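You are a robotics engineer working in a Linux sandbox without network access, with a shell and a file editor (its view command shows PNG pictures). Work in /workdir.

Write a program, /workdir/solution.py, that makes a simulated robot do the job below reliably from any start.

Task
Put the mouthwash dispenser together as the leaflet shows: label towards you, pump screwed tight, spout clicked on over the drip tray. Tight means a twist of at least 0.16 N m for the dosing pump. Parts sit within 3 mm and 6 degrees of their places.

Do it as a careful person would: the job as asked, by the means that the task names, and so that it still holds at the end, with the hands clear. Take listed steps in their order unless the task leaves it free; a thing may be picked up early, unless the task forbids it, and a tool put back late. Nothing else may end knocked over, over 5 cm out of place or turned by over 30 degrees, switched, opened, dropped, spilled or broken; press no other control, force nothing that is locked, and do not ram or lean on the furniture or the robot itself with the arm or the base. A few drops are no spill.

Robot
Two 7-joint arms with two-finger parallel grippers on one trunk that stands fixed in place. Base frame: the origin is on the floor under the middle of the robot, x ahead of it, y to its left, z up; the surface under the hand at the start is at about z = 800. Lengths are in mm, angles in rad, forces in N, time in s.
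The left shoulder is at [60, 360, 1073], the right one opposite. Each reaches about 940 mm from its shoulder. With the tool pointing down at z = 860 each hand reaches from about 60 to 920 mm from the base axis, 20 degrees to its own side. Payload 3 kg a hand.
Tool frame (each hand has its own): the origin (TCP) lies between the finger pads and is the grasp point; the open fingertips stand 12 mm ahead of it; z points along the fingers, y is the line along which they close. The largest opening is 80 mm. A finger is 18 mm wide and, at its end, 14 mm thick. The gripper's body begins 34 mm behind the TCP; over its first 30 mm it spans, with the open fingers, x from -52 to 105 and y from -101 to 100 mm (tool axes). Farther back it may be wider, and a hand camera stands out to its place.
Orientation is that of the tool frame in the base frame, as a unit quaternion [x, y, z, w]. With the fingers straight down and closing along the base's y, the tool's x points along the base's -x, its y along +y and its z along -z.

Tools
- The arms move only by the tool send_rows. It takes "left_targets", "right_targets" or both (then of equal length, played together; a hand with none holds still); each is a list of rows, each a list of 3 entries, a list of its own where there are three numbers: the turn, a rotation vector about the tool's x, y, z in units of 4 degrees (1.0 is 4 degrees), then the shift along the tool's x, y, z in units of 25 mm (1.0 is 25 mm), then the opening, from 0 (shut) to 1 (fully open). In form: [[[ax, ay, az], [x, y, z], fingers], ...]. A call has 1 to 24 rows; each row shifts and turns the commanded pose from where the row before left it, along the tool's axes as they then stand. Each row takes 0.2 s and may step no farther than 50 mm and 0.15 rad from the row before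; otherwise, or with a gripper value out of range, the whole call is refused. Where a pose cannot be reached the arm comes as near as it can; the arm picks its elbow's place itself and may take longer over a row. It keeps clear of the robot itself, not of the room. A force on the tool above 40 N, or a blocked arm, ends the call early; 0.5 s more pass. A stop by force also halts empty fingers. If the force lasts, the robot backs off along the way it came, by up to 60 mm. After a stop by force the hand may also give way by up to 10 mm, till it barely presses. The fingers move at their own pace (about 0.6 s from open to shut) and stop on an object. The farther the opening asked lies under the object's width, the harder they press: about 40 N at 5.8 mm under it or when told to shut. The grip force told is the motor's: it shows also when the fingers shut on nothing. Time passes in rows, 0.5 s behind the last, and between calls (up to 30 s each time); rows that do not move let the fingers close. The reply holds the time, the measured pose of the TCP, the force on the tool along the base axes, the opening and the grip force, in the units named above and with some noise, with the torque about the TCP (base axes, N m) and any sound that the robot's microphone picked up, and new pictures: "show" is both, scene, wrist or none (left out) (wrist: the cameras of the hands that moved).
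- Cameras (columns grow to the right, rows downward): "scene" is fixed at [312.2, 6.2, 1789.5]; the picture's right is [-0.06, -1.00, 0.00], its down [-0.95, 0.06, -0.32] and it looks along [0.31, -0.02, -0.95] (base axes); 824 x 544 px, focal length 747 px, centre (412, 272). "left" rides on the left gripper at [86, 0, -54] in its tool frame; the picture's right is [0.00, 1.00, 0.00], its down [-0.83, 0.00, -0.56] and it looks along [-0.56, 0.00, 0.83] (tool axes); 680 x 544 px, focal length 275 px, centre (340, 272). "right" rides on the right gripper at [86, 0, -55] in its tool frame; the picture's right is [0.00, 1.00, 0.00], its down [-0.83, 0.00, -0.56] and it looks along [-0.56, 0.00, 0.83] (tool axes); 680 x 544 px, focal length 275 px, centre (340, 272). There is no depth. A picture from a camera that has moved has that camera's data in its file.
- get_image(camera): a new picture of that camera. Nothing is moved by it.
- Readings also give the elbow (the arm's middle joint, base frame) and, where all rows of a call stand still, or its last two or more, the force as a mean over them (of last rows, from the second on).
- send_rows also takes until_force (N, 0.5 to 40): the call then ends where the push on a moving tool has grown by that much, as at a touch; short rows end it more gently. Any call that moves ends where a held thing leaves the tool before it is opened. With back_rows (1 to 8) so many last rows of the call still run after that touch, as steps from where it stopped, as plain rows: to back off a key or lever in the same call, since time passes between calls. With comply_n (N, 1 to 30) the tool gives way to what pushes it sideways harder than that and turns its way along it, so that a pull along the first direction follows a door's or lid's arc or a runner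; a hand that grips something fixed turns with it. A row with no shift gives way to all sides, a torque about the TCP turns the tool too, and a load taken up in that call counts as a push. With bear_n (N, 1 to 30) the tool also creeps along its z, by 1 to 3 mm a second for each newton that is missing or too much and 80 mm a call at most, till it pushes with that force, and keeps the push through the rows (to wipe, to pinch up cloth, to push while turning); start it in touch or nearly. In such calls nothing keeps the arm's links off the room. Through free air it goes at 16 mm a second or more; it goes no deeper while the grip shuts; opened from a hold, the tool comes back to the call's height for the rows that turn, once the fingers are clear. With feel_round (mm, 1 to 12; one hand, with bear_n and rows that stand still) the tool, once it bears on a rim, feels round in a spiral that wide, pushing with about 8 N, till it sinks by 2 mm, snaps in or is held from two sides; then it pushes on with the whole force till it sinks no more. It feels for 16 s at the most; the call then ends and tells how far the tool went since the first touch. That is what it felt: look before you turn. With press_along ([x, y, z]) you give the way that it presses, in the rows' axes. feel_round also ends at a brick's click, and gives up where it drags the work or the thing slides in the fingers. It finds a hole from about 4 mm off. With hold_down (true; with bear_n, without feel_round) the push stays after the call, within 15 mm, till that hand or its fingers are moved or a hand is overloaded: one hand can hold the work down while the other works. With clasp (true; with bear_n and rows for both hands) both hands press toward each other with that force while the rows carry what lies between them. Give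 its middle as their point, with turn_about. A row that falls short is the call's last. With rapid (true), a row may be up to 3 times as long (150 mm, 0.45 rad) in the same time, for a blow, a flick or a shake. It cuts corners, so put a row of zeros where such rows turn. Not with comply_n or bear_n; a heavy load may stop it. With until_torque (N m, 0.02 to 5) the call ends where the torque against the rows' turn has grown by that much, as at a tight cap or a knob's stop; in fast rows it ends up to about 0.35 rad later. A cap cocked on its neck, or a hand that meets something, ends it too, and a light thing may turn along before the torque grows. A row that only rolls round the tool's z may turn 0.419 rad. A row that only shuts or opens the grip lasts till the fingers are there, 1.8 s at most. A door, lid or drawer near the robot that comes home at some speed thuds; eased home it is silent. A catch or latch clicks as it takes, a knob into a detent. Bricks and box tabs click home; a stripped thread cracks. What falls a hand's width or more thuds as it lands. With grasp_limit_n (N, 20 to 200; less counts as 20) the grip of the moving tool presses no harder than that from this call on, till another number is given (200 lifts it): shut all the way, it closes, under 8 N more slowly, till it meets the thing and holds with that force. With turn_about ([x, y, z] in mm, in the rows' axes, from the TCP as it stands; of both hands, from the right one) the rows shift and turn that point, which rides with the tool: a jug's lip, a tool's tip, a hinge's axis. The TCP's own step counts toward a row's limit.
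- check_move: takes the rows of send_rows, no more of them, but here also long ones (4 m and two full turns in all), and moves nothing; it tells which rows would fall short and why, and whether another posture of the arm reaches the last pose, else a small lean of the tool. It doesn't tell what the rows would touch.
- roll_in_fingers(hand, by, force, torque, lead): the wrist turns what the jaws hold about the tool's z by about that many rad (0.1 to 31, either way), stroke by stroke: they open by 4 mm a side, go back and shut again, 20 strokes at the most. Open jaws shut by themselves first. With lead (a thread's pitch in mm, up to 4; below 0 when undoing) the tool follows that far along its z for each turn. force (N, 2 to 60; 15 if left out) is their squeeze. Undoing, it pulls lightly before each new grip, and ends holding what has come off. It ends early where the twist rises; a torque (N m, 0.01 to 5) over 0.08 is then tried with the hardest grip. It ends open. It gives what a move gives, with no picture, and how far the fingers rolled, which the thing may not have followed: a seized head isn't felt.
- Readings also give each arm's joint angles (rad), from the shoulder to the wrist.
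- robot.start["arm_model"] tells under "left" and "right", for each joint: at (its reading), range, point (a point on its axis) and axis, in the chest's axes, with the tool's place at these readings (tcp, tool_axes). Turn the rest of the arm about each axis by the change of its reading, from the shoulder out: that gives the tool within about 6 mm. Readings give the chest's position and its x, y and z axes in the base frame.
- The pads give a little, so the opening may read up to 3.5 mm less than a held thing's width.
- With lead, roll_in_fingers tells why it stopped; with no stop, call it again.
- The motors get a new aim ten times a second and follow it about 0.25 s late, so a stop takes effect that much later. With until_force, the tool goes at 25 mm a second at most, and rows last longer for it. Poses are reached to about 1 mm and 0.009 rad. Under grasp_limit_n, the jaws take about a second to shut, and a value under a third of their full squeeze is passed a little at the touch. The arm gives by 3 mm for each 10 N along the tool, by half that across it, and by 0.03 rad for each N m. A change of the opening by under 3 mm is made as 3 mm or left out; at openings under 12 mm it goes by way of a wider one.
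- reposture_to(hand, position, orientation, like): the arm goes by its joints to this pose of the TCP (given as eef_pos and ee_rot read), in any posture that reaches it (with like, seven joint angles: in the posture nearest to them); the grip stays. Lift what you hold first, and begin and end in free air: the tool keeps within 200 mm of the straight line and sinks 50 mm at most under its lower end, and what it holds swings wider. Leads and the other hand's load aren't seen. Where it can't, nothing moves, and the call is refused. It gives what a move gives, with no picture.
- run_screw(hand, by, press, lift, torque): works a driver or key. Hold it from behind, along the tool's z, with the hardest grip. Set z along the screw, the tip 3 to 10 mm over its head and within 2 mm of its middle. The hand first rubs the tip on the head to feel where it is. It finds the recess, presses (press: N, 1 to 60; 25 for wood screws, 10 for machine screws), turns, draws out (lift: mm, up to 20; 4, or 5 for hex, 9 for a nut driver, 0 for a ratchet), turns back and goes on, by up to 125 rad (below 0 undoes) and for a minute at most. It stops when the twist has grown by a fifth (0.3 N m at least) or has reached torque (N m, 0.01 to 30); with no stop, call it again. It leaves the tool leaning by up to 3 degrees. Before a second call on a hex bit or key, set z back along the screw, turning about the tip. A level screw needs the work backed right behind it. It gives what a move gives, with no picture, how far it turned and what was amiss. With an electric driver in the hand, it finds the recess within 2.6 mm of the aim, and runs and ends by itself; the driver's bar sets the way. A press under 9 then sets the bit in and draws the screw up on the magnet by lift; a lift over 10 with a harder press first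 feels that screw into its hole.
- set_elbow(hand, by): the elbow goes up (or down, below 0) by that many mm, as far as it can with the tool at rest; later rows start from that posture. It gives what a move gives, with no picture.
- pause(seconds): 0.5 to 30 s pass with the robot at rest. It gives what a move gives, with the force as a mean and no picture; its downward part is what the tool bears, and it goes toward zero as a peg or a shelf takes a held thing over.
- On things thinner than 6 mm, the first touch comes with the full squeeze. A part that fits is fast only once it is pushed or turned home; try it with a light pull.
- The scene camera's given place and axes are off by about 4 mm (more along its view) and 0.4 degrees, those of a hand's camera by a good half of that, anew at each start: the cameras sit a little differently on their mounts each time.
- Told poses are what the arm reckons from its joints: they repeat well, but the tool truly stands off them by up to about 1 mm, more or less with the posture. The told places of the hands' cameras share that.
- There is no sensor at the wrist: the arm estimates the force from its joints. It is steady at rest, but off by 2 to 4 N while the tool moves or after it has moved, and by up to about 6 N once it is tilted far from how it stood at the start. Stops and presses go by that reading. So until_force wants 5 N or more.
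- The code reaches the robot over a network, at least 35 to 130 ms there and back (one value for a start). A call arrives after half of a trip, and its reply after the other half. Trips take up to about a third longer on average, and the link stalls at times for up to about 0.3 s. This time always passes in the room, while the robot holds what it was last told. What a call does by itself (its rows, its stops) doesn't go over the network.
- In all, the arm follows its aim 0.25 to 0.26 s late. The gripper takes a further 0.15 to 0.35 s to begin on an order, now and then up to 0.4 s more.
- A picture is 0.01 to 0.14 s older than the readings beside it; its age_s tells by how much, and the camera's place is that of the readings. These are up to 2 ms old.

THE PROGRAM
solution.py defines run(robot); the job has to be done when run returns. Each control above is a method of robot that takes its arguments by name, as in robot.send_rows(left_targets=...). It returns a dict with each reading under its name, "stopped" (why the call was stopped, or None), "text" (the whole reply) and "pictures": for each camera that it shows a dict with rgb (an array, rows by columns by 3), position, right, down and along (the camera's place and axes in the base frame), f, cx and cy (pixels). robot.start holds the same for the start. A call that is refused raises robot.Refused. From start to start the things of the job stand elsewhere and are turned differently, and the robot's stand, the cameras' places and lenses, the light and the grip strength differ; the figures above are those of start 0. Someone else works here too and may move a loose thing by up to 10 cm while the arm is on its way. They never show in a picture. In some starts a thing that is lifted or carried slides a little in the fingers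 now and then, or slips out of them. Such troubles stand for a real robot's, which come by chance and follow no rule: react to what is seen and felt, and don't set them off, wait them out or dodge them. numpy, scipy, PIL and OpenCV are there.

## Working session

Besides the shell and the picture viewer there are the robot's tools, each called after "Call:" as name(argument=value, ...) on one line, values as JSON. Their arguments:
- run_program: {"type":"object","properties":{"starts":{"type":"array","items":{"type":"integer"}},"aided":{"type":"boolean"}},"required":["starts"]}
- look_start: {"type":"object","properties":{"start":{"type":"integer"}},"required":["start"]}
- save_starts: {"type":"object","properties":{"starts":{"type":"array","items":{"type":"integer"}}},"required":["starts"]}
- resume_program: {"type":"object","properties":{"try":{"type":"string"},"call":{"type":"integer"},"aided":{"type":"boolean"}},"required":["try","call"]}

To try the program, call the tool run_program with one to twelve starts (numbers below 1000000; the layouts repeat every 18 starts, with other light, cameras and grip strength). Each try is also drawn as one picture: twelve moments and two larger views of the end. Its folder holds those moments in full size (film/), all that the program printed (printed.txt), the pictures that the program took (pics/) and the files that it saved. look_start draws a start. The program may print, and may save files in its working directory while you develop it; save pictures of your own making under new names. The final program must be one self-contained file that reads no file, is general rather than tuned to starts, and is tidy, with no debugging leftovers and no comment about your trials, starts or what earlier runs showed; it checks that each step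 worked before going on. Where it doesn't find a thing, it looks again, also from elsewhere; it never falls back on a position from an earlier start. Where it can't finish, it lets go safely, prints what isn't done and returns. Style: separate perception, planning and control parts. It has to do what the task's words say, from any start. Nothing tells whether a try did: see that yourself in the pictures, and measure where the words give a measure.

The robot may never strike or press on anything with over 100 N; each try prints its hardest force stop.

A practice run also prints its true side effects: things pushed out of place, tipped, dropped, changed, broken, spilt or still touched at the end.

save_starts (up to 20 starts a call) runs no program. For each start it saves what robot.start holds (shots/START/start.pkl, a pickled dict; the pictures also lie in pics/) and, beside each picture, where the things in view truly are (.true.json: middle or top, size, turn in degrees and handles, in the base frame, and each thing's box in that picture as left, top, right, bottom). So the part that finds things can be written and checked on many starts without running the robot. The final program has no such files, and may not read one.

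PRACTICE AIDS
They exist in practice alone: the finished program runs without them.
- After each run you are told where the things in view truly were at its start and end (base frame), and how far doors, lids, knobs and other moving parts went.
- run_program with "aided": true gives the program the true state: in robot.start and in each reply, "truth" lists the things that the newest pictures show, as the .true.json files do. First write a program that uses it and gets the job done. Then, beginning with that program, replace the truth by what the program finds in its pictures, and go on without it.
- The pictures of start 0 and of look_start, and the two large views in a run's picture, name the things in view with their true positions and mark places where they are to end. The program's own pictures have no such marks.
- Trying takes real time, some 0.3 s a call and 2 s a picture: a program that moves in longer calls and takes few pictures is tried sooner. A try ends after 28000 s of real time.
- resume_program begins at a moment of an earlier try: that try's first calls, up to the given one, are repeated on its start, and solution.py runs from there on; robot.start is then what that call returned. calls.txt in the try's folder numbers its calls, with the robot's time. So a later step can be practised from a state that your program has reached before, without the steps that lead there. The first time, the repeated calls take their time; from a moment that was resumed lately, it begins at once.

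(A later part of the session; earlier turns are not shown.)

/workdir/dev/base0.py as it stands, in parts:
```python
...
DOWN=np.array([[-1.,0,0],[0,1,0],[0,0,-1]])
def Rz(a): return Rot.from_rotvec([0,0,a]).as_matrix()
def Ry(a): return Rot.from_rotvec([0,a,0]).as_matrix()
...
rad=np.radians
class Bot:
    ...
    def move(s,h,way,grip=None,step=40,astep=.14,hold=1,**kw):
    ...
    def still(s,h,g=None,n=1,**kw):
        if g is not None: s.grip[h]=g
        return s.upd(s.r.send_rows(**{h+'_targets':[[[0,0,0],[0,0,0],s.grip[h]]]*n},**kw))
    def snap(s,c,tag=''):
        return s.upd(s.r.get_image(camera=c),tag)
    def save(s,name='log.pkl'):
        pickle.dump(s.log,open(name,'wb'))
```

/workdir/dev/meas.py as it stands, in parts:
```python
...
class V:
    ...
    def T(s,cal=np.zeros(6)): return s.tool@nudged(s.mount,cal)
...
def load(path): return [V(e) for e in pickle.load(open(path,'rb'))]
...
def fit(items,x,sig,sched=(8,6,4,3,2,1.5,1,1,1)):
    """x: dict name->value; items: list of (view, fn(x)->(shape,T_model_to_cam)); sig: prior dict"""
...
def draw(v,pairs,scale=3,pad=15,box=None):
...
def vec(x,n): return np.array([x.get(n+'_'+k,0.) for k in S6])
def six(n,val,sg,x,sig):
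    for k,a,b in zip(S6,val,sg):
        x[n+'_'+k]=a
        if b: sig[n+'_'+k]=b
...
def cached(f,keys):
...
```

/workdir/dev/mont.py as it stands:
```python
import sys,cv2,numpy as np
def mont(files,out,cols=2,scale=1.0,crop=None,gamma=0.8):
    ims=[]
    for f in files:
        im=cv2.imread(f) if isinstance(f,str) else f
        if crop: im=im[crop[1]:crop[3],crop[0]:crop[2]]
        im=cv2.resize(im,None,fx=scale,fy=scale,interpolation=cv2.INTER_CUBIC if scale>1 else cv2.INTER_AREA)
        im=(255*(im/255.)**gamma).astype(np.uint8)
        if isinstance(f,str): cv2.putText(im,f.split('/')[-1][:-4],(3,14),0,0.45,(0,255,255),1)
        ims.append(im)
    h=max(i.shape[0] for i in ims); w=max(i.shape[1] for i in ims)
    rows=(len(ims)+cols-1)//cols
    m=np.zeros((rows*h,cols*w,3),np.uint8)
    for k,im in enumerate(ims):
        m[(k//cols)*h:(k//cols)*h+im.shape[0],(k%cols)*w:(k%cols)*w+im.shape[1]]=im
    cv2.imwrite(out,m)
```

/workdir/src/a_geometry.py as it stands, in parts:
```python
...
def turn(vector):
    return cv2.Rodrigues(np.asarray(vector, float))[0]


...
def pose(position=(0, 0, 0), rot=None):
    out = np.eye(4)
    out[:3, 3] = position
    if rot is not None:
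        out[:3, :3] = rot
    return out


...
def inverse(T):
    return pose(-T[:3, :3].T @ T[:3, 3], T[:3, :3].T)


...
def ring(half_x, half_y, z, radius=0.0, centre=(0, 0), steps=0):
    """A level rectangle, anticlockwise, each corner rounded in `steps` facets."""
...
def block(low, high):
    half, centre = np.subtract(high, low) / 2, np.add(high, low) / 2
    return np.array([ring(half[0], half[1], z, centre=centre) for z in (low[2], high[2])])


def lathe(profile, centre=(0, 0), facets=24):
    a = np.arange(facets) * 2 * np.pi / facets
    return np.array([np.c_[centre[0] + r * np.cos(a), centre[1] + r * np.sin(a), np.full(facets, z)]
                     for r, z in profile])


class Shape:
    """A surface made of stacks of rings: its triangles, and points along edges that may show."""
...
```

View /workdir/v/a.png

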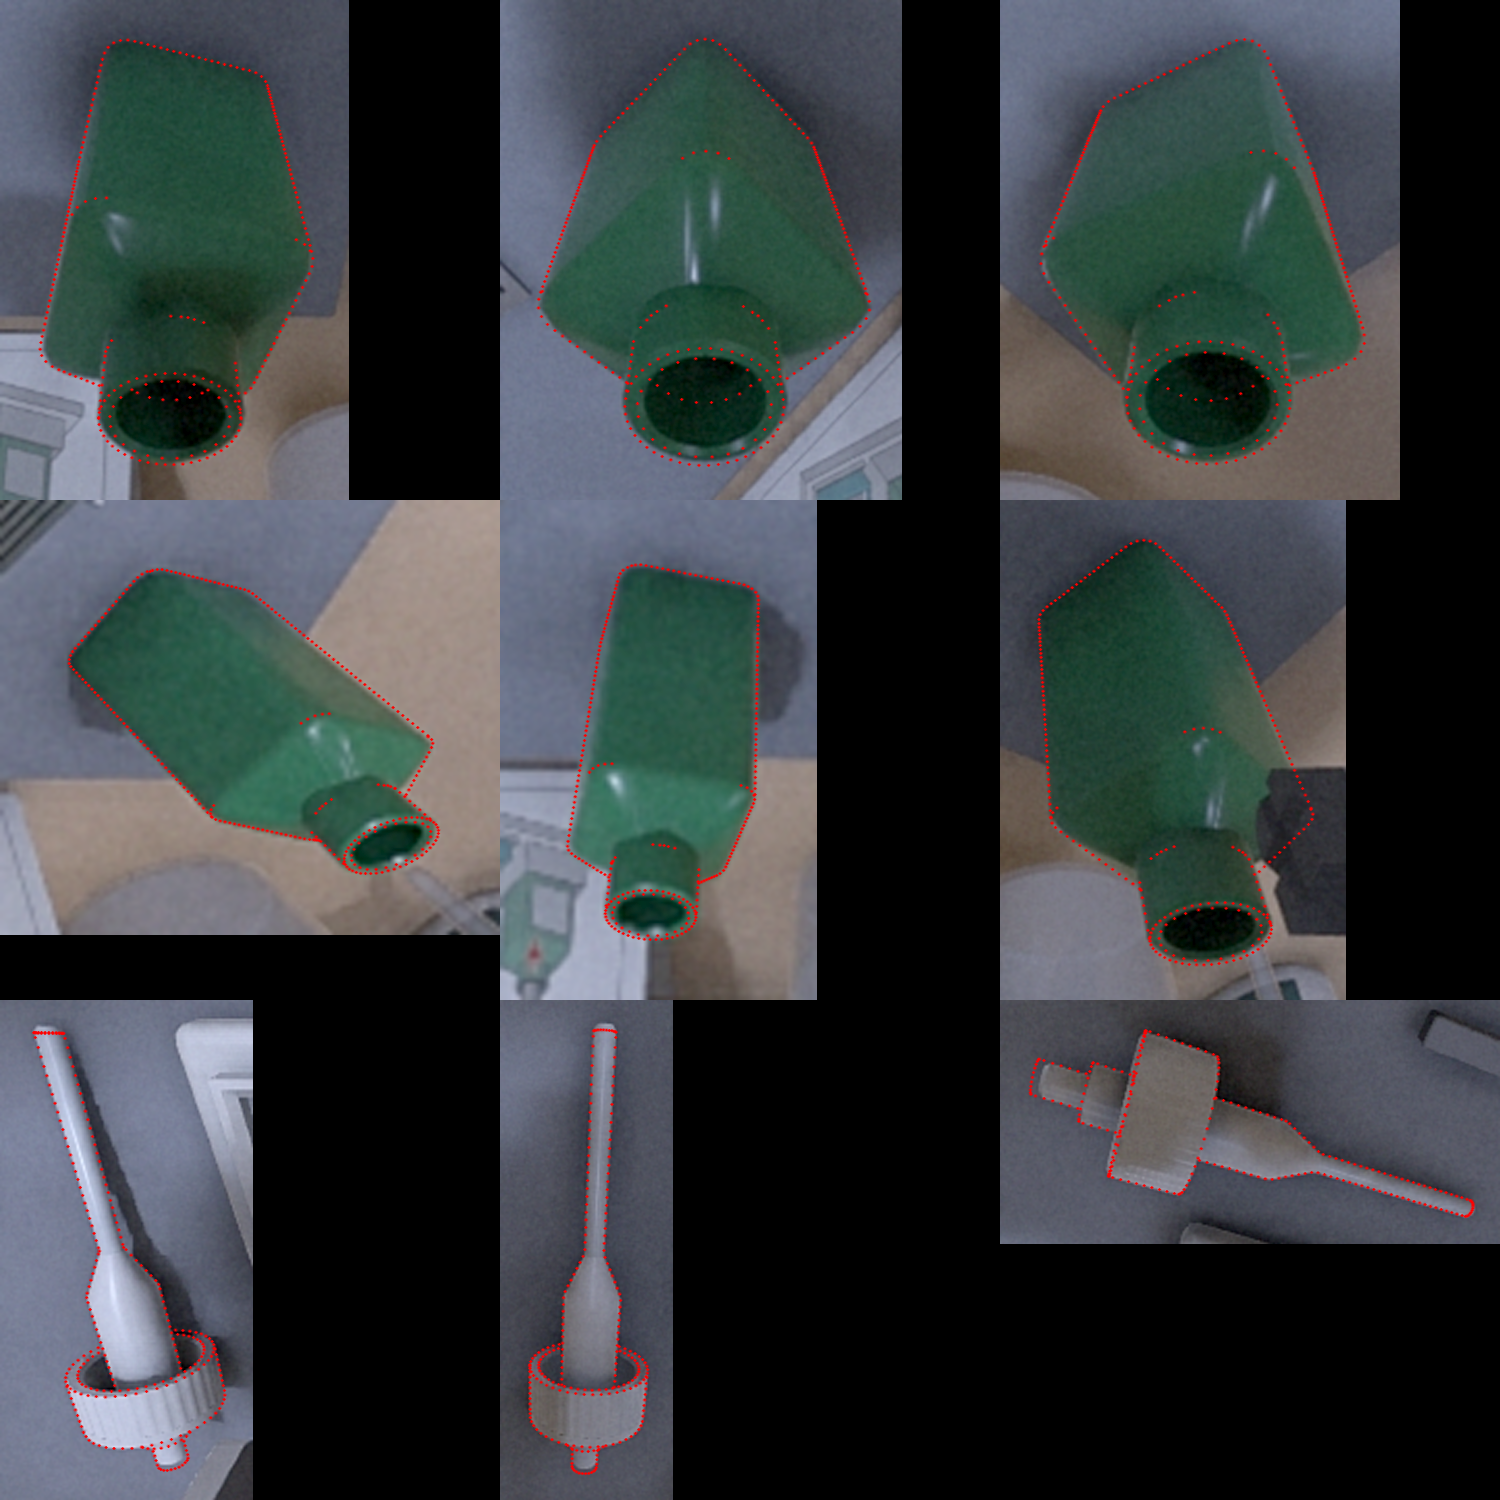

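View /workdir/v/b.png

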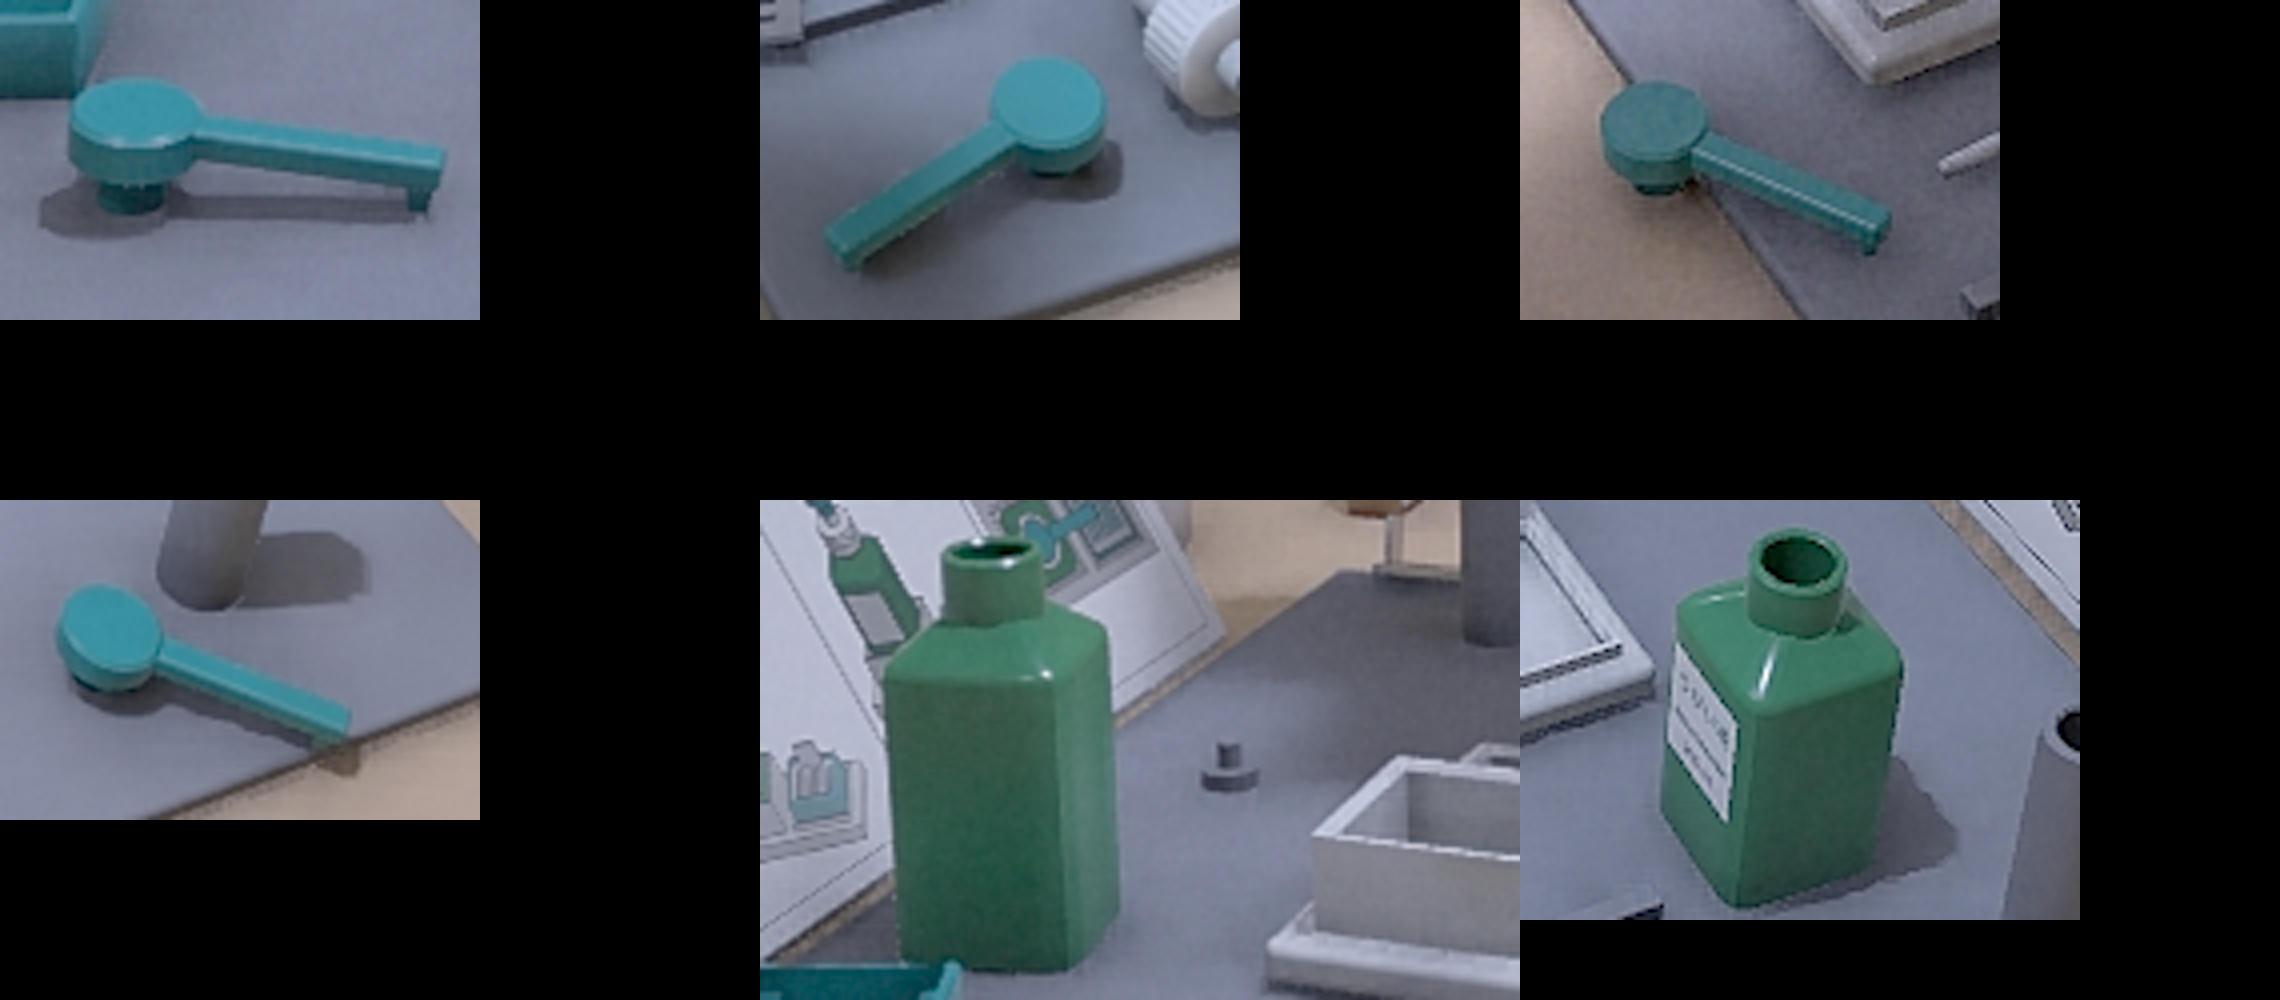

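```bash
cd /workdir; cat > dev/m_parts3.py <<'E'
from meas import *
import json
Vs=load('runs/003_start5/log.pkl')
x=pickle.load(open('dev/x_cal5b.pkl','rb'))
def pillow(hx,hy,z0,z1,fr,c=(0,0)):
    return np.array([ring(hx-fr*(1-np.cos(a)),hy-fr*(1-np.cos(a)),z+fr*np.sin(a),fr*np.cos(a)+.01,centre=c,steps=3) for z,aa in ((z0+fr,(-1.57,-1.05,-.52,0)),(z1-fr,(0,.52,1.05,1.57))) for a in aa])
def socket(cy,out,top_in,inn,z0,z1,ch):
    return np.array([ring(h,h,z,centre=(0,cy)) for h,z in ((out,z0-.01),(out,z1),(top_in,z1),(inn,z1-ch),(inn,z0+.01))])
ST=Shape([pillow(42,78,0,14,3.5),socket(36,30.8,28.7,26.7,14,42,2),socket(-36,32.8,30.7,28.7,14,20,2)])
def truth(s):
    t={}
    for c in ('scene','left','right'):
        for th in json.load(open(f'shots/{s}/pics/000_{c}.true.json'))['things']: t[th['name']]=th
    return t
def scene(s):
    v=V(dict(pic=pickle.load(open(f'shots/{s}/start.pkl','rb'))['pictures']['scene'],cam='scene',tag=str(s))); v.key=f'c{s}'; return v
for v in Vs: v.key=v.cam
cam=lambda x,v: inverse(v.T(vec(x,v.key)))
SS=(5,12,7,2,15,16,9,0,6)
SV={s:scene(s) for s in SS}; TT={s:truth(s) for s in SS}
def board(tx,ty,tr,ti,th,px,py,pr,ph,qr,qh,rx,ry,rd,rl,rw,rh):
    return Shape([pillow(135,290,0,9,1.5),lathe([(tr,9),(tr,th),(ti,th),(ti,20)],(tx,ty)),lathe([(pr,9),(pr,ph),(qr,ph),(qr,qh)],(px,py))]+[block((rx-rl,ry+s*rd-rw,9),(rx+rl,ry+s*rd+rw,rh)) for s in(1,-1)])
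d=dict(tx=65,ty=-238,tr=14,ti=9.5,th=115,px=83,py=-62,pr=9,ph=14,qr=4,qh=23,rx=-68,ry=-172,rd=15,rl=28,rw=3,rh=17); mb=cached(board,list(d)); x.update(d)
def B(s): c=TT[s]['grey work board']['centre']; return pose((c[0],c[1],800))
sg={}; items=[]
for s in SS:
    six(f'c{s}',[0]*6,(4,4,5,.007,.007,.007),x,sg)
    items.append((SV[s],lambda x,v,s=s:(ST,cam(x,v)@B(s)@pose((-40,0,9)))))
    items.append((SV[s],lambda x,v,s=s:(PL,cam(x,v)@B(s))))
PL=Shape([pillow(135,290,0,9,1.5)],pitch=5)
x=fit(items,x,sg,(10,8,6,4,3,2,1.5,1,1))
pickle.dump(x,open('dev/x_cal5c.pkl','wb'))
ims=[draw(SV[s],[(mb(x),cam(x,SV[s])@B(s)),(ST,cam(x,SV[s])@B(s)@pose((-40,0,9)))],800) for s in (5,7,12,0)]
mont(ims,'v/a.png',2,gamma=1)
E
time python3 dev/m_parts3.py | cut -c1-300
```

```text
inl 0.8172212470026136 med 0.35028237849473953
c5_x=-5.17(1.94) c5_y=0.61(2.06) c5_z=-5.40(0.97) c5_rx=0.15(0.12) c5_ry=-0.07(0.12) c5_rz=0.18(0.09) c12_x=-1.89(1.46) c12_y=2.62(2.14) c12_z=4.46(1.37) c12_rx=-0.40(0.13) c12_ry=-0.04(0.10) c12_rz=-0.62(0.12) c7_x=1.01(2.29) c7_y=0.85(2.11) c7_z=-3.03(1.49) c7_rx=0.05(0.12) c7_ry=-0.01(0.14) c7_rz
real	0m2.545s
user	0m4.056s
sys	0m0.236s
```

View /workdir/v/a.png

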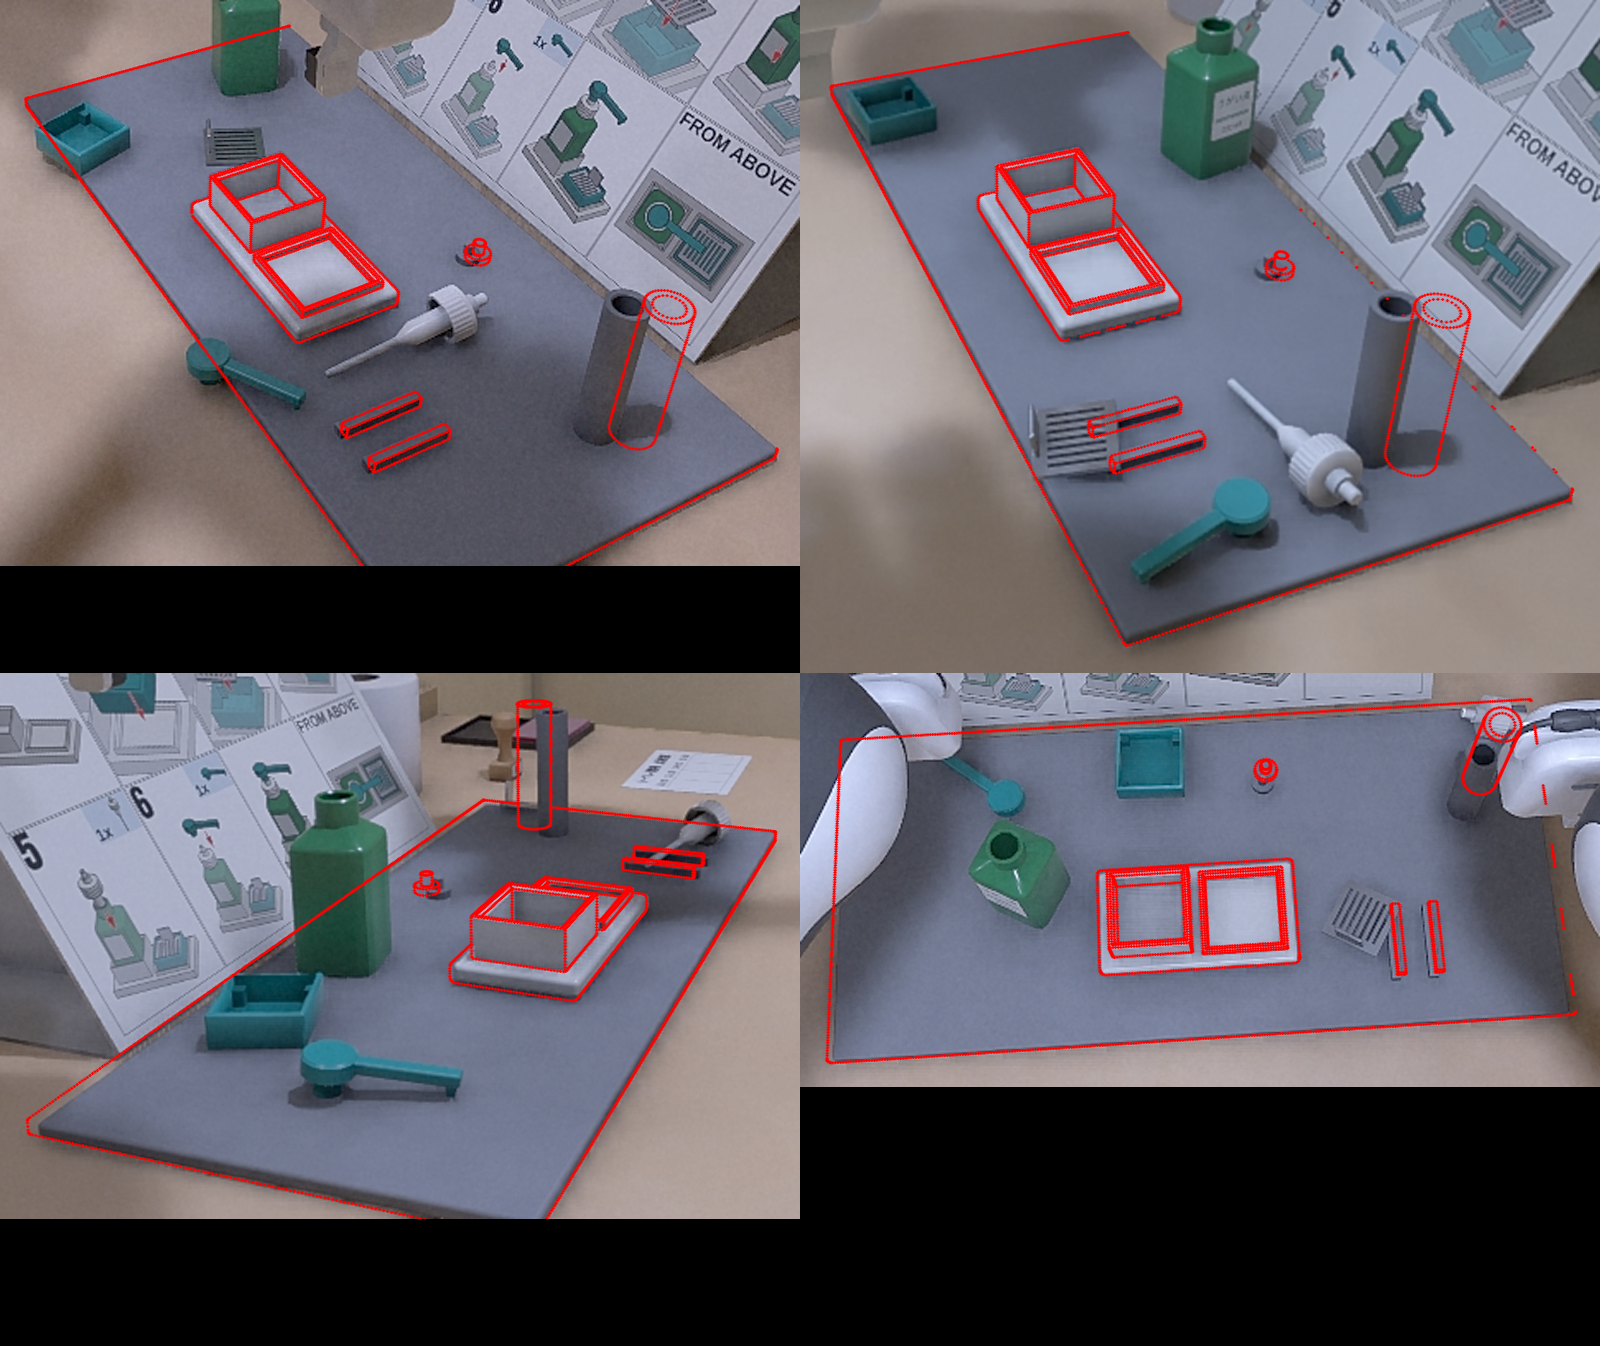

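```bash
cd /workdir; python3 - <<'E'
s=open('dev/m_parts3.py').read()
s=s.replace("tx=65,ty=-238,tr=14,ti=9.5,th=115,px=83,py=-62","tx=50,ty=-230,tr=13,ti=9,th=115,px=80,py=-60").replace("rx=-68,ry=-172","rx=-70,ry=-170")
s=s.replace("x=fit(items,x,sg,(10,8,6,4,3,2,1.5,1,1))","x=fit(items[::2],x,sg,(10,8,6,4,3,2,1.5,1,1))\nitems=items[::2]+[(SV[s],lambda x,v,s=s:(mb(x),cam(x,v)@B(s))) for s in SS]+[(v,lambda x,v:(mb(x),cam(x,v)@B(5))) for v in Vs if v.tag in('stand','pump','spout')]\nx=fit(items,x,sg,(3,2,1.5,1))\nx=fit(items,x,{k:2 for k in d},(3,2,2,1.5,1,1))")
s=s[:s.index('ims=[draw')]+'''
ims=[draw(SV[s],[(mb(x),cam(x,SV[s])@B(s))],750) for s in (5,12)]
def spout(hr,h0,sr,aw,a0,a1,al,nx,nr,n0):
    arm=pillow((al-10)/2,aw,a0,a1,1.2,((al+10)/2,0))
    return Shape([lathe([(sr,0),(sr,h0),(hr,h0),(hr,20.5),(hr-1.5,22)]),arm,lathe([(nr,n0),(nr,a0+.1)],(nx,0),12)])
d=dict(hr=15,h0=10,sr=7.5,aw=5,a0=13,a1=21,al=70,nx=65,nr=3,n0=7); ms=cached(spout,list(d)); x.update(d); sg={}; it=[]
def PS(x,n):
    a=vec(x,n); return pose(a[:3],turn(Z*a[5])@turn(Y*a[4])@turn(X*a[3]))@pose((-27.5,0,-11))
for s in (5,12,7,15,16,9):
    t=TT[s]['pump spout']; six(f'p{s}',(*t['centre'],0,t['tilt']*DEG*(-1 if s==5 else 1),t['yaw']*DEG),(1,1,.5,.02,.01,.01),x,sg)
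    it.append((SV[s],lambda x,v,s=s:(ms(x),cam(x,v)@PS(x,f'p{s}'))))
it+=[(v,it[0][1]) for v in Vs if v.tag=='spout']
x=fit(it,x,sg,(3,2,1.5))
sg.update({k:1.5 for k in d})
x=fit(it,x,sg,(3,2,2,1.5,1.5,1,1))
mont(ims,'v/a.png',2,gamma=1)
mont([draw(v,[f(x,v)],500,6) for v,f in it[:9]],'v/b.png',3,gamma=1)
'''
open('dev/m_parts3.py','w').write(s)
E
time python3 dev/m_parts3.py | grep -v '^c5'
```

```text
inl 0.7739876174234985 med 0.3780834376811981
inl 0.7162799900431315 med 0.4692806713283062
inl 0.7899491575100898 med 0.3811134025454521
tx=47.84(0.22) ty=-228.82(0.19) tr=12.81(0.12) ti=9.30(0.49) th=114.81(0.47) px=79.63(0.29) py=-60.94(0.21) pr=7.77(0.23) ph=14.00(2.00) qr=3.59(0.27) qh=23.00(2.00) rx=-70.21(0.10) ry=-170.32(0.04) rd=15.02(0.03) rl=29.77(0.10) rw=3.80(0.03) rh=16.08(0.08)
inl 0.8111379161842831 med 0.4565870128571987
p5_x=560.62(0.09) p5_y=-151.25(0.10) p5_z=812.12(0.18) p5_rx=0.88(0.57) p5_ry=-1.94(0.32) p5_rz=-59.91(0.15) p12_x=572.18(0.58) p12_y=101.32(0.71) p12_z=817.89(0.40) p12_rx=0.01(1.03) p12_ry=6.89(0.50) p12_rz=-165.94(0.55) p7_x=664.01(0.52) p7_y=-314.74(0.51) p7_z=817.84(0.46) p7_rx=-0.10(1.09) p7_ry=6.98(0.54) p7_rz=-167.95(0.50) p15_x=676.93(0.43) p15_y=-257.40(0.61) p15_z=817.91(0.47) p15_rx=0.02(1.12) p15_ry=6.97(0.56) p15_rz=-104.05(0.49) p16_x=806.68(0.55) p16_y=-372.44(0.57) p16_z=817.88(0.47) p16_rx=0.01(1.10) p16_ry=6.96(0.54) p16_rz=-43.93(0.53) p9_x=701.13(0.64) p9_y=209.07(0.70) p9_z=818.03(0.47) p9_rx=-0.02(1.12) p9_ry=7.02(0.55) p9_rz=-149.97(0.54)
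inl 0.8981555643871488 med 0.2539271116256714
p5_x=560.58(0.11) p5_y=-151.25(0.10) p5_z=812.14(0.20) p5_rx=0.95(0.67) p5_ry=-1.91(0.35) p5_rz=-59.91(0.16) p12_x=572.23(0.59) p12_y=101.43(0.69) p12_z=817.86(0.39) p12_rx=0.05(1.02) p12_ry=6.77(0.47) p12_rz=-165.87(0.54) p7_x=663.99(0.52) p7_y=-315.09(0.49) p7_z=817.76(0.46) p7_rx=-0.07(1.09) p7_ry=6.99(0.53) p7_rz=-167.89(0.49) p15_x=676.90(0.44) p15_y=-257.54(0.62) p15_z=817.88(0.47) p15_rx=0.02(1.12) p15_ry=6.96(0.56) p15_rz=-104.10(0.49) p16_x=806.65(0.53) p16_y=-372.71(0.56) p16_z=817.83(0.47) p16_rx=-0.03(1.09) p16_ry=6.93(0.53) p16_rz=-43.89(0.52) p9_x=701.16(0.66) p9_y=209.13(0.70) p9_z=818.05(0.47) p9_rx=-0.02(1.13) p9_ry=7.03(0.56) p9_rz=-149.97(0.54) hr=14.98(0.07) h0=11.15(0.44) sr=8.00(0.64) aw=5.12(0.11) a0=13.88(0.42) a1=19.99(0.38) al=69.77(0.30) nx=65.06(0.77) nr=2.58(0.59) n0=7.22(1.09)
real	0m5.704s
user	0m10.195s
sys	0m0.390s
```

View /workdir/v/b.png

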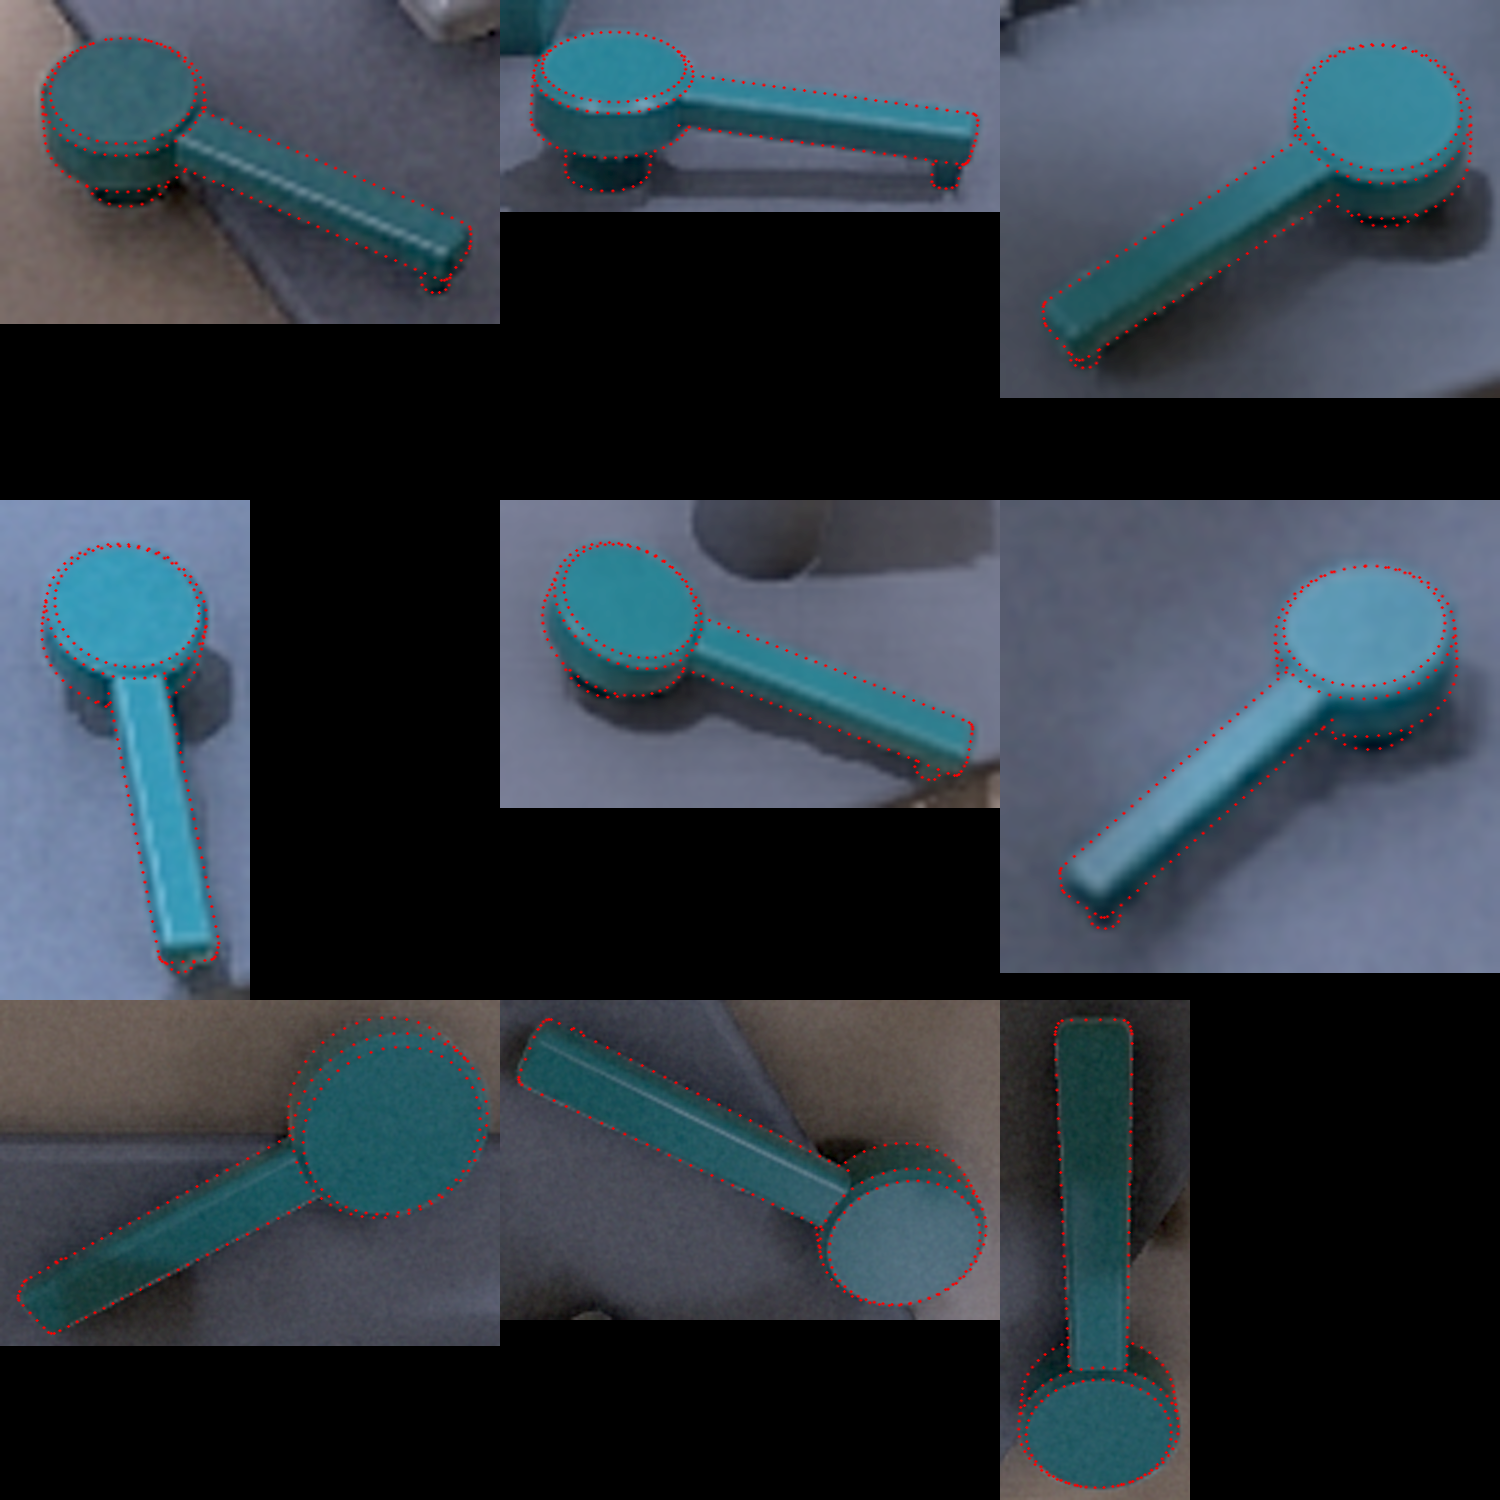

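```bash
cd /workdir; cat > dev/e2.py <<'E'
def run(robot):
    b=Bot(robot)
    def D(yaw): return Rz(rad(yaw))@DOWN
    def tr(*names):
        for n in names: print('   TRUTH',b.truth.get(n))
    def short(rep): print('   ',[l for l in rep['text'].split('\n') if not any(k in l for k in ('elbow','chest','joint','ee_rot'))])
    def up(p,d): return np.array(p,float)+[0,0,d]
    L,R='left','right'
    b.move(R,[([450,-400,1100],DOWN)])
    # tray
    g=np.array([571,135.8,829]); 
    b.move(L,[(up(g,60),D(-71.7))],hold=2); b.snap(L,'tray_pre')
    b.move(L,[(g,D(-71.7))],step=15,hold=2); short(b.still(L,0.))
    b.move(L,[(up(g,60),D(-71.7))],step=15,hold=2); b.snap(L,'tray_held')
    p=np.array([650,-96.2,843.])
    b.move(L,[(up(p,60),D(-90))],hold=2); b.move(L,[(up(p,14),D(-90))],hold=2); b.snap(L,'tray_over')
    short(b.move(L,[(up(p,-4),D(-90))],step=3,hold=0,until_force=6))
    short(b.still(L,.85)); b.move(L,[(up(p,70),D(-90))],step=15,hold=2); b.snap(L,'tray_done'); tr('drip tray','dispenser stand')
    # grate
    g=np.array([681,78.7,829.5])+Rz(rad(155))@[21,0,0]
    b.move(L,[([600,0,980],D(0)),(up(g,150),D(65))],grip=.3); b.move(L,[(up(g,50),D(65))],hold=2); b.snap(L,'grate_pre')
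    b.move(L,[(g,D(65))],step=15,hold=2); short(b.still(L,0.))
    b.move(L,[(up(g,150),D(65))],step=15,hold=2); b.snap(L,'grate_held')
    p=np.array([671,-96.2,858.5])
    b.move(L,[(up(p,110),D(-90))],hold=2); b.move(L,[(up(p,14),D(-90))],hold=2); b.snap(L,'grate_over')
    short(b.move(L,[(up(p,-4),D(-90))],step=3,hold=0,until_force=6))
    short(b.still(L,.25)); b.move(L,[(up(p,60),D(-90))],step=15,hold=2); b.snap(L,'grate_done'); tr('drip tray','drip grate','dispenser stand')
    # bottle
    g=np.array([738.9,164.6,892])
    b.move(L,[(up(p,130),D(-90)),(up(g,80),D(-15))],grip=1,hold=2); b.snap(L,'bottle_pre')
    b.move(L,[(g,D(-15))],step=15,hold=2); short(b.still(L,0.))
    b.move(L,[(up(g,70),D(-15))],step=15,hold=2); b.snap(L,'bottle_held'); short(b.still(L,n=3))
    p=np.array([650,-24.2,906.])
    b.move(L,[([650,100,962],D(-90)),(up(p,56),D(-180))],hold=2); b.move(L,[(up(p,36),D(-180))],hold=2); b.snap(L,'bottle_over')
    short(b.move(L,[(up(p,-4),D(-180))],step=4,hold=0,until_force=6))
    short(b.still(L,1.)); b.move(L,[(up(p,90),D(-180))],step=15,hold=2); b.snap(L,'bottle_done'); tr('square mouthwash bottle','dispenser stand')
    b.move(L,[([550,200,1050],D(-90)),([450,350,1100],D(0))])
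    # pump
    a=Rz(rad(-3))@np.array([np.sin(rad(80.5)),0,np.cos(rad(80.5))])
    g=np.array([671,-174.1,821.7])+a*34.5
    Rg=Rz(rad(-3))@Ry(rad(20))@DOWN
    b.move(R,[(g-Rg[:,2]*130,Rg)],grip=.65); b.move(R,[(g-Rg[:,2]*50,Rg)],hold=2); b.snap(R,'pump_pre')
    b.move(R,[(g-Rg[:,2]*2,Rg)],step=15,hold=2); short(b.still(R,0.))
    b.move(R,[(up(g,60),Rg)],step=15,hold=2); b.snap(R,'pump_held')
    Rp=Rz(rad(25))@Ry(rad(-60.5))@DOWN
    p=np.array([650,-24.2,930.5])-Rp[:,2]*2
    b.move(R,[([650,-174,1045],Rp),(up(p,115),Rp)],hold=2); b.snap(R,'pump_over'); b.snap('scene'); tr('dosing pump')
    b.move(R,[(up(p,45),Rp)],step=5,hold=0,until_force=6); b.snap(R,'pump_in')
    short(b.move(R,[(up(p,-2),Rp)],step=4,hold=0,until_force=6)); b.snap('scene'); tr('dosing pump')
    short(b.still(R,.7)); q=b.pose(R)[0]; b.move(R,[(q-Rp[:,2]*70,Rp)],step=15,hold=2); b.snap(R,'pump_set'); tr('dosing pump','square mouthwash bottle')
    b.move(R,[([620,-40,1040],Rz(rad(25))@Ry(rad(-30))@DOWN),([650,-24.2,1010],D(30))],hold=2); b.snap(R,'pump_top'); tr('dosing pump')
    b.save()
E
cat dev/base0.py dev/e2.py > solution.py
```

```text
(no output)
```

Call:
run_program(starts=[5], aided=true)

```text
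start 5: the program ran to its end; ended at 93 s after 63 calls; force stops 2, the hardest at 40 N; side effects: none; picture: runs/005_start5/film.png
truly, at the start (base frame, mm): drip tray middle [571.0, 136.0, 820.0], turned 108.0 degrees; drip grate middle [681.0, 79.0, 820.0], turned 65.0 degrees; square mouthwash bottle middle [739.0, 165.0, 865.0], turned 75.0 degrees; dosing pump middle [671.0, -174.0, 822.0], turned 177.0 degrees; pump spout middle [561.0, -151.0, 812.0], turned -60.0 degrees; dispenser stand middle [650.0, -60.0, 830.0], turned -90.0 degrees; grey work board middle [690.0, -60.0, 857.0], turned -90.0 degrees; mug middle [750.0, 470.0, 847.0], turned 0.0 degrees
truly, at the end (base frame, mm): drip tray middle [651.0, -96.0, 834.0], turned 90.0 degrees; drip grate middle [651.0, -96.0, 849.0], turned -90.0 degrees; square mouthwash bottle middle [650.0, -24.0, 879.0], turned -91.0 degrees; dosing pump middle [671.0, -174.0, 822.0], turned 177.0 degrees; pump spout middle [561.0, -151.0, 812.0], turned -60.0 degrees; dispenser stand middle [650.0, -60.0, 830.0], turned -90.0 degrees; grey work board middle [690.0, -60.0, 857.0], turned -90.0 degrees; dispenser leaflet middle [933.0, -60.0, 933.0], turned -90.0 degrees; mug middle [750.0, 470.0, 847.0], turned 0.0 degrees; measuring jug middle [920.0, 270.0, 872.0], turned 140.0 degrees
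 0.16  0.05 -0.06] F [1.4, -0.5, -0.7] w 0.0 q [0.211, 0.791, 0.052, 1.319, 0.07, 1.365, 0.281]
move right [ 648.4  -24.9 1046.5] err [ 0.1 -0.5  0.2] [-0.15 -0.01 -0.22] F [-0.3, -3.6, -0.6] w 0.0 q [0.042, 0.401, 0.682, 2.175, 0.674, -0.56, -0.7]
   TRUTH {'name': 'dosing pump', 'centre': [671.0, -174.0, 822.0], 'size': [35.0, 35.0, 124.0], 'yaw': 177.0, 'tilt': 80, 'foot_top_z': [794.0, 850.0]}
move right [648.4 -24.9 976.5] err [ 0.1  0.1 16.6] [-0.03  0.22  0.41] F [-0.5, -4.2, 0.1] w 0.0 q [0.883, 0.461, -0.382, 2.243, -0.003, -0.578, 0.195]
move right [648.4 -24.9 929.5] err [ 0.9  0.9 59.3] [-0.27  0.75 -0.06] F [-0.9, -3.0, 0.5] w 0.0 q [0.885, 0.469, -0.382, 2.236, 0.009, -0.569, 0.194]
    ['clock: 88.3', 'left_eef_pos: [450.6, 350.5, 1100.5]', 'left_ft_force: [-1.2, 1.2, 1.5]', 'left_moment: [-0.17, -0.2, 0.01]', 'left_gripper_width: 80.0', 'left_grip_force: 0.0', 'right_eef_pos: [649.3, -24.0, 988.8]', 'right_ft_force: [-0.9, -3.0, 0.5]', 'right_moment: [0.37, -0.04, 0.23]', 'right_gripper_width: 0.0', 'right_grip_force: 31.6', 'stops so far: 2, the hardest at 40 N']
   TRUTH {'name': 'dosing pump', 'centre': [671.0, -174.0, 822.0], 'size': [35.0, 35.0, 124.0], 'yaw': 177.0, 'tilt': 80, 'foot_top_z': [794.0, 850.0]}
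    ['clock: 89.5', 'left_eef_pos: [450.7, 350.5, 1100.4]', 'left_ft_force: [-1.1, 1.2, 1.5]', 'left_mean force: [-1.08, 1.19, 1.5]', 'left_moment: [-0.16, -0.19, -0.01]', 'left_gripper_width: 80.0', 'left_grip_force: 0.0', 'right_eef_pos: [649.3, -24.0, 988.6]', 'right_ft_force: [-0.9, -3.0, 0.4]', 'right_mean force: [-0.88, -3.0, 0.42]', 'right_moment: [0.35, -0.02, 0.23]', 'right_gripper_width: 56.5', 'right_grip_force: 0.1', 'stops so far: 2, the hardest at 40 N']
move right [ 594.1  -49.7 1023.1] err [ 42.9  19.2 -25.3] [-0.19  0.66 -0.17] F [0.6, -3.3, 1.4] w 56.5 q [0.96, 0.431, -0.463, 2.29, -0.017, -0.574, 0.229]
   TRUTH {'name': 'dosing pump', 'centre': [671.0, -174.0, 822.0], 'size': [35.0, 35.0, 124.0], 'yaw': 177.0, 'tilt': 80, 'foot_top_z': [794.0, 850.0]}
   TRUTH {'name': 'square mouthwash bottle', 'centre': [650.0, -24.0, 879.0], 'size': [52.0, 52.0, 113.0], 'yaw': -91.0, 'tilt': 0, 'foot_top_z': [823.0, 936.0]}
move right [ 650.   -24.2 1010. ] err [-0.5  0.4  0.1] [-0.14  0.08  0.27] F [-1.0, -3.2, -1.9] w 56.5 q [0.684, 0.461, -0.197, 1.595, 0.094, 1.1, -0.065]
   TRUTH {'name': 'dosing pump', 'centre': [671.0, -174.0, 822.0], 'size': [35.0, 35.0, 124.0], 'yaw': 177.0, 'tilt': 80, 'foot_top_z': [794.0, 850.0]}
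```

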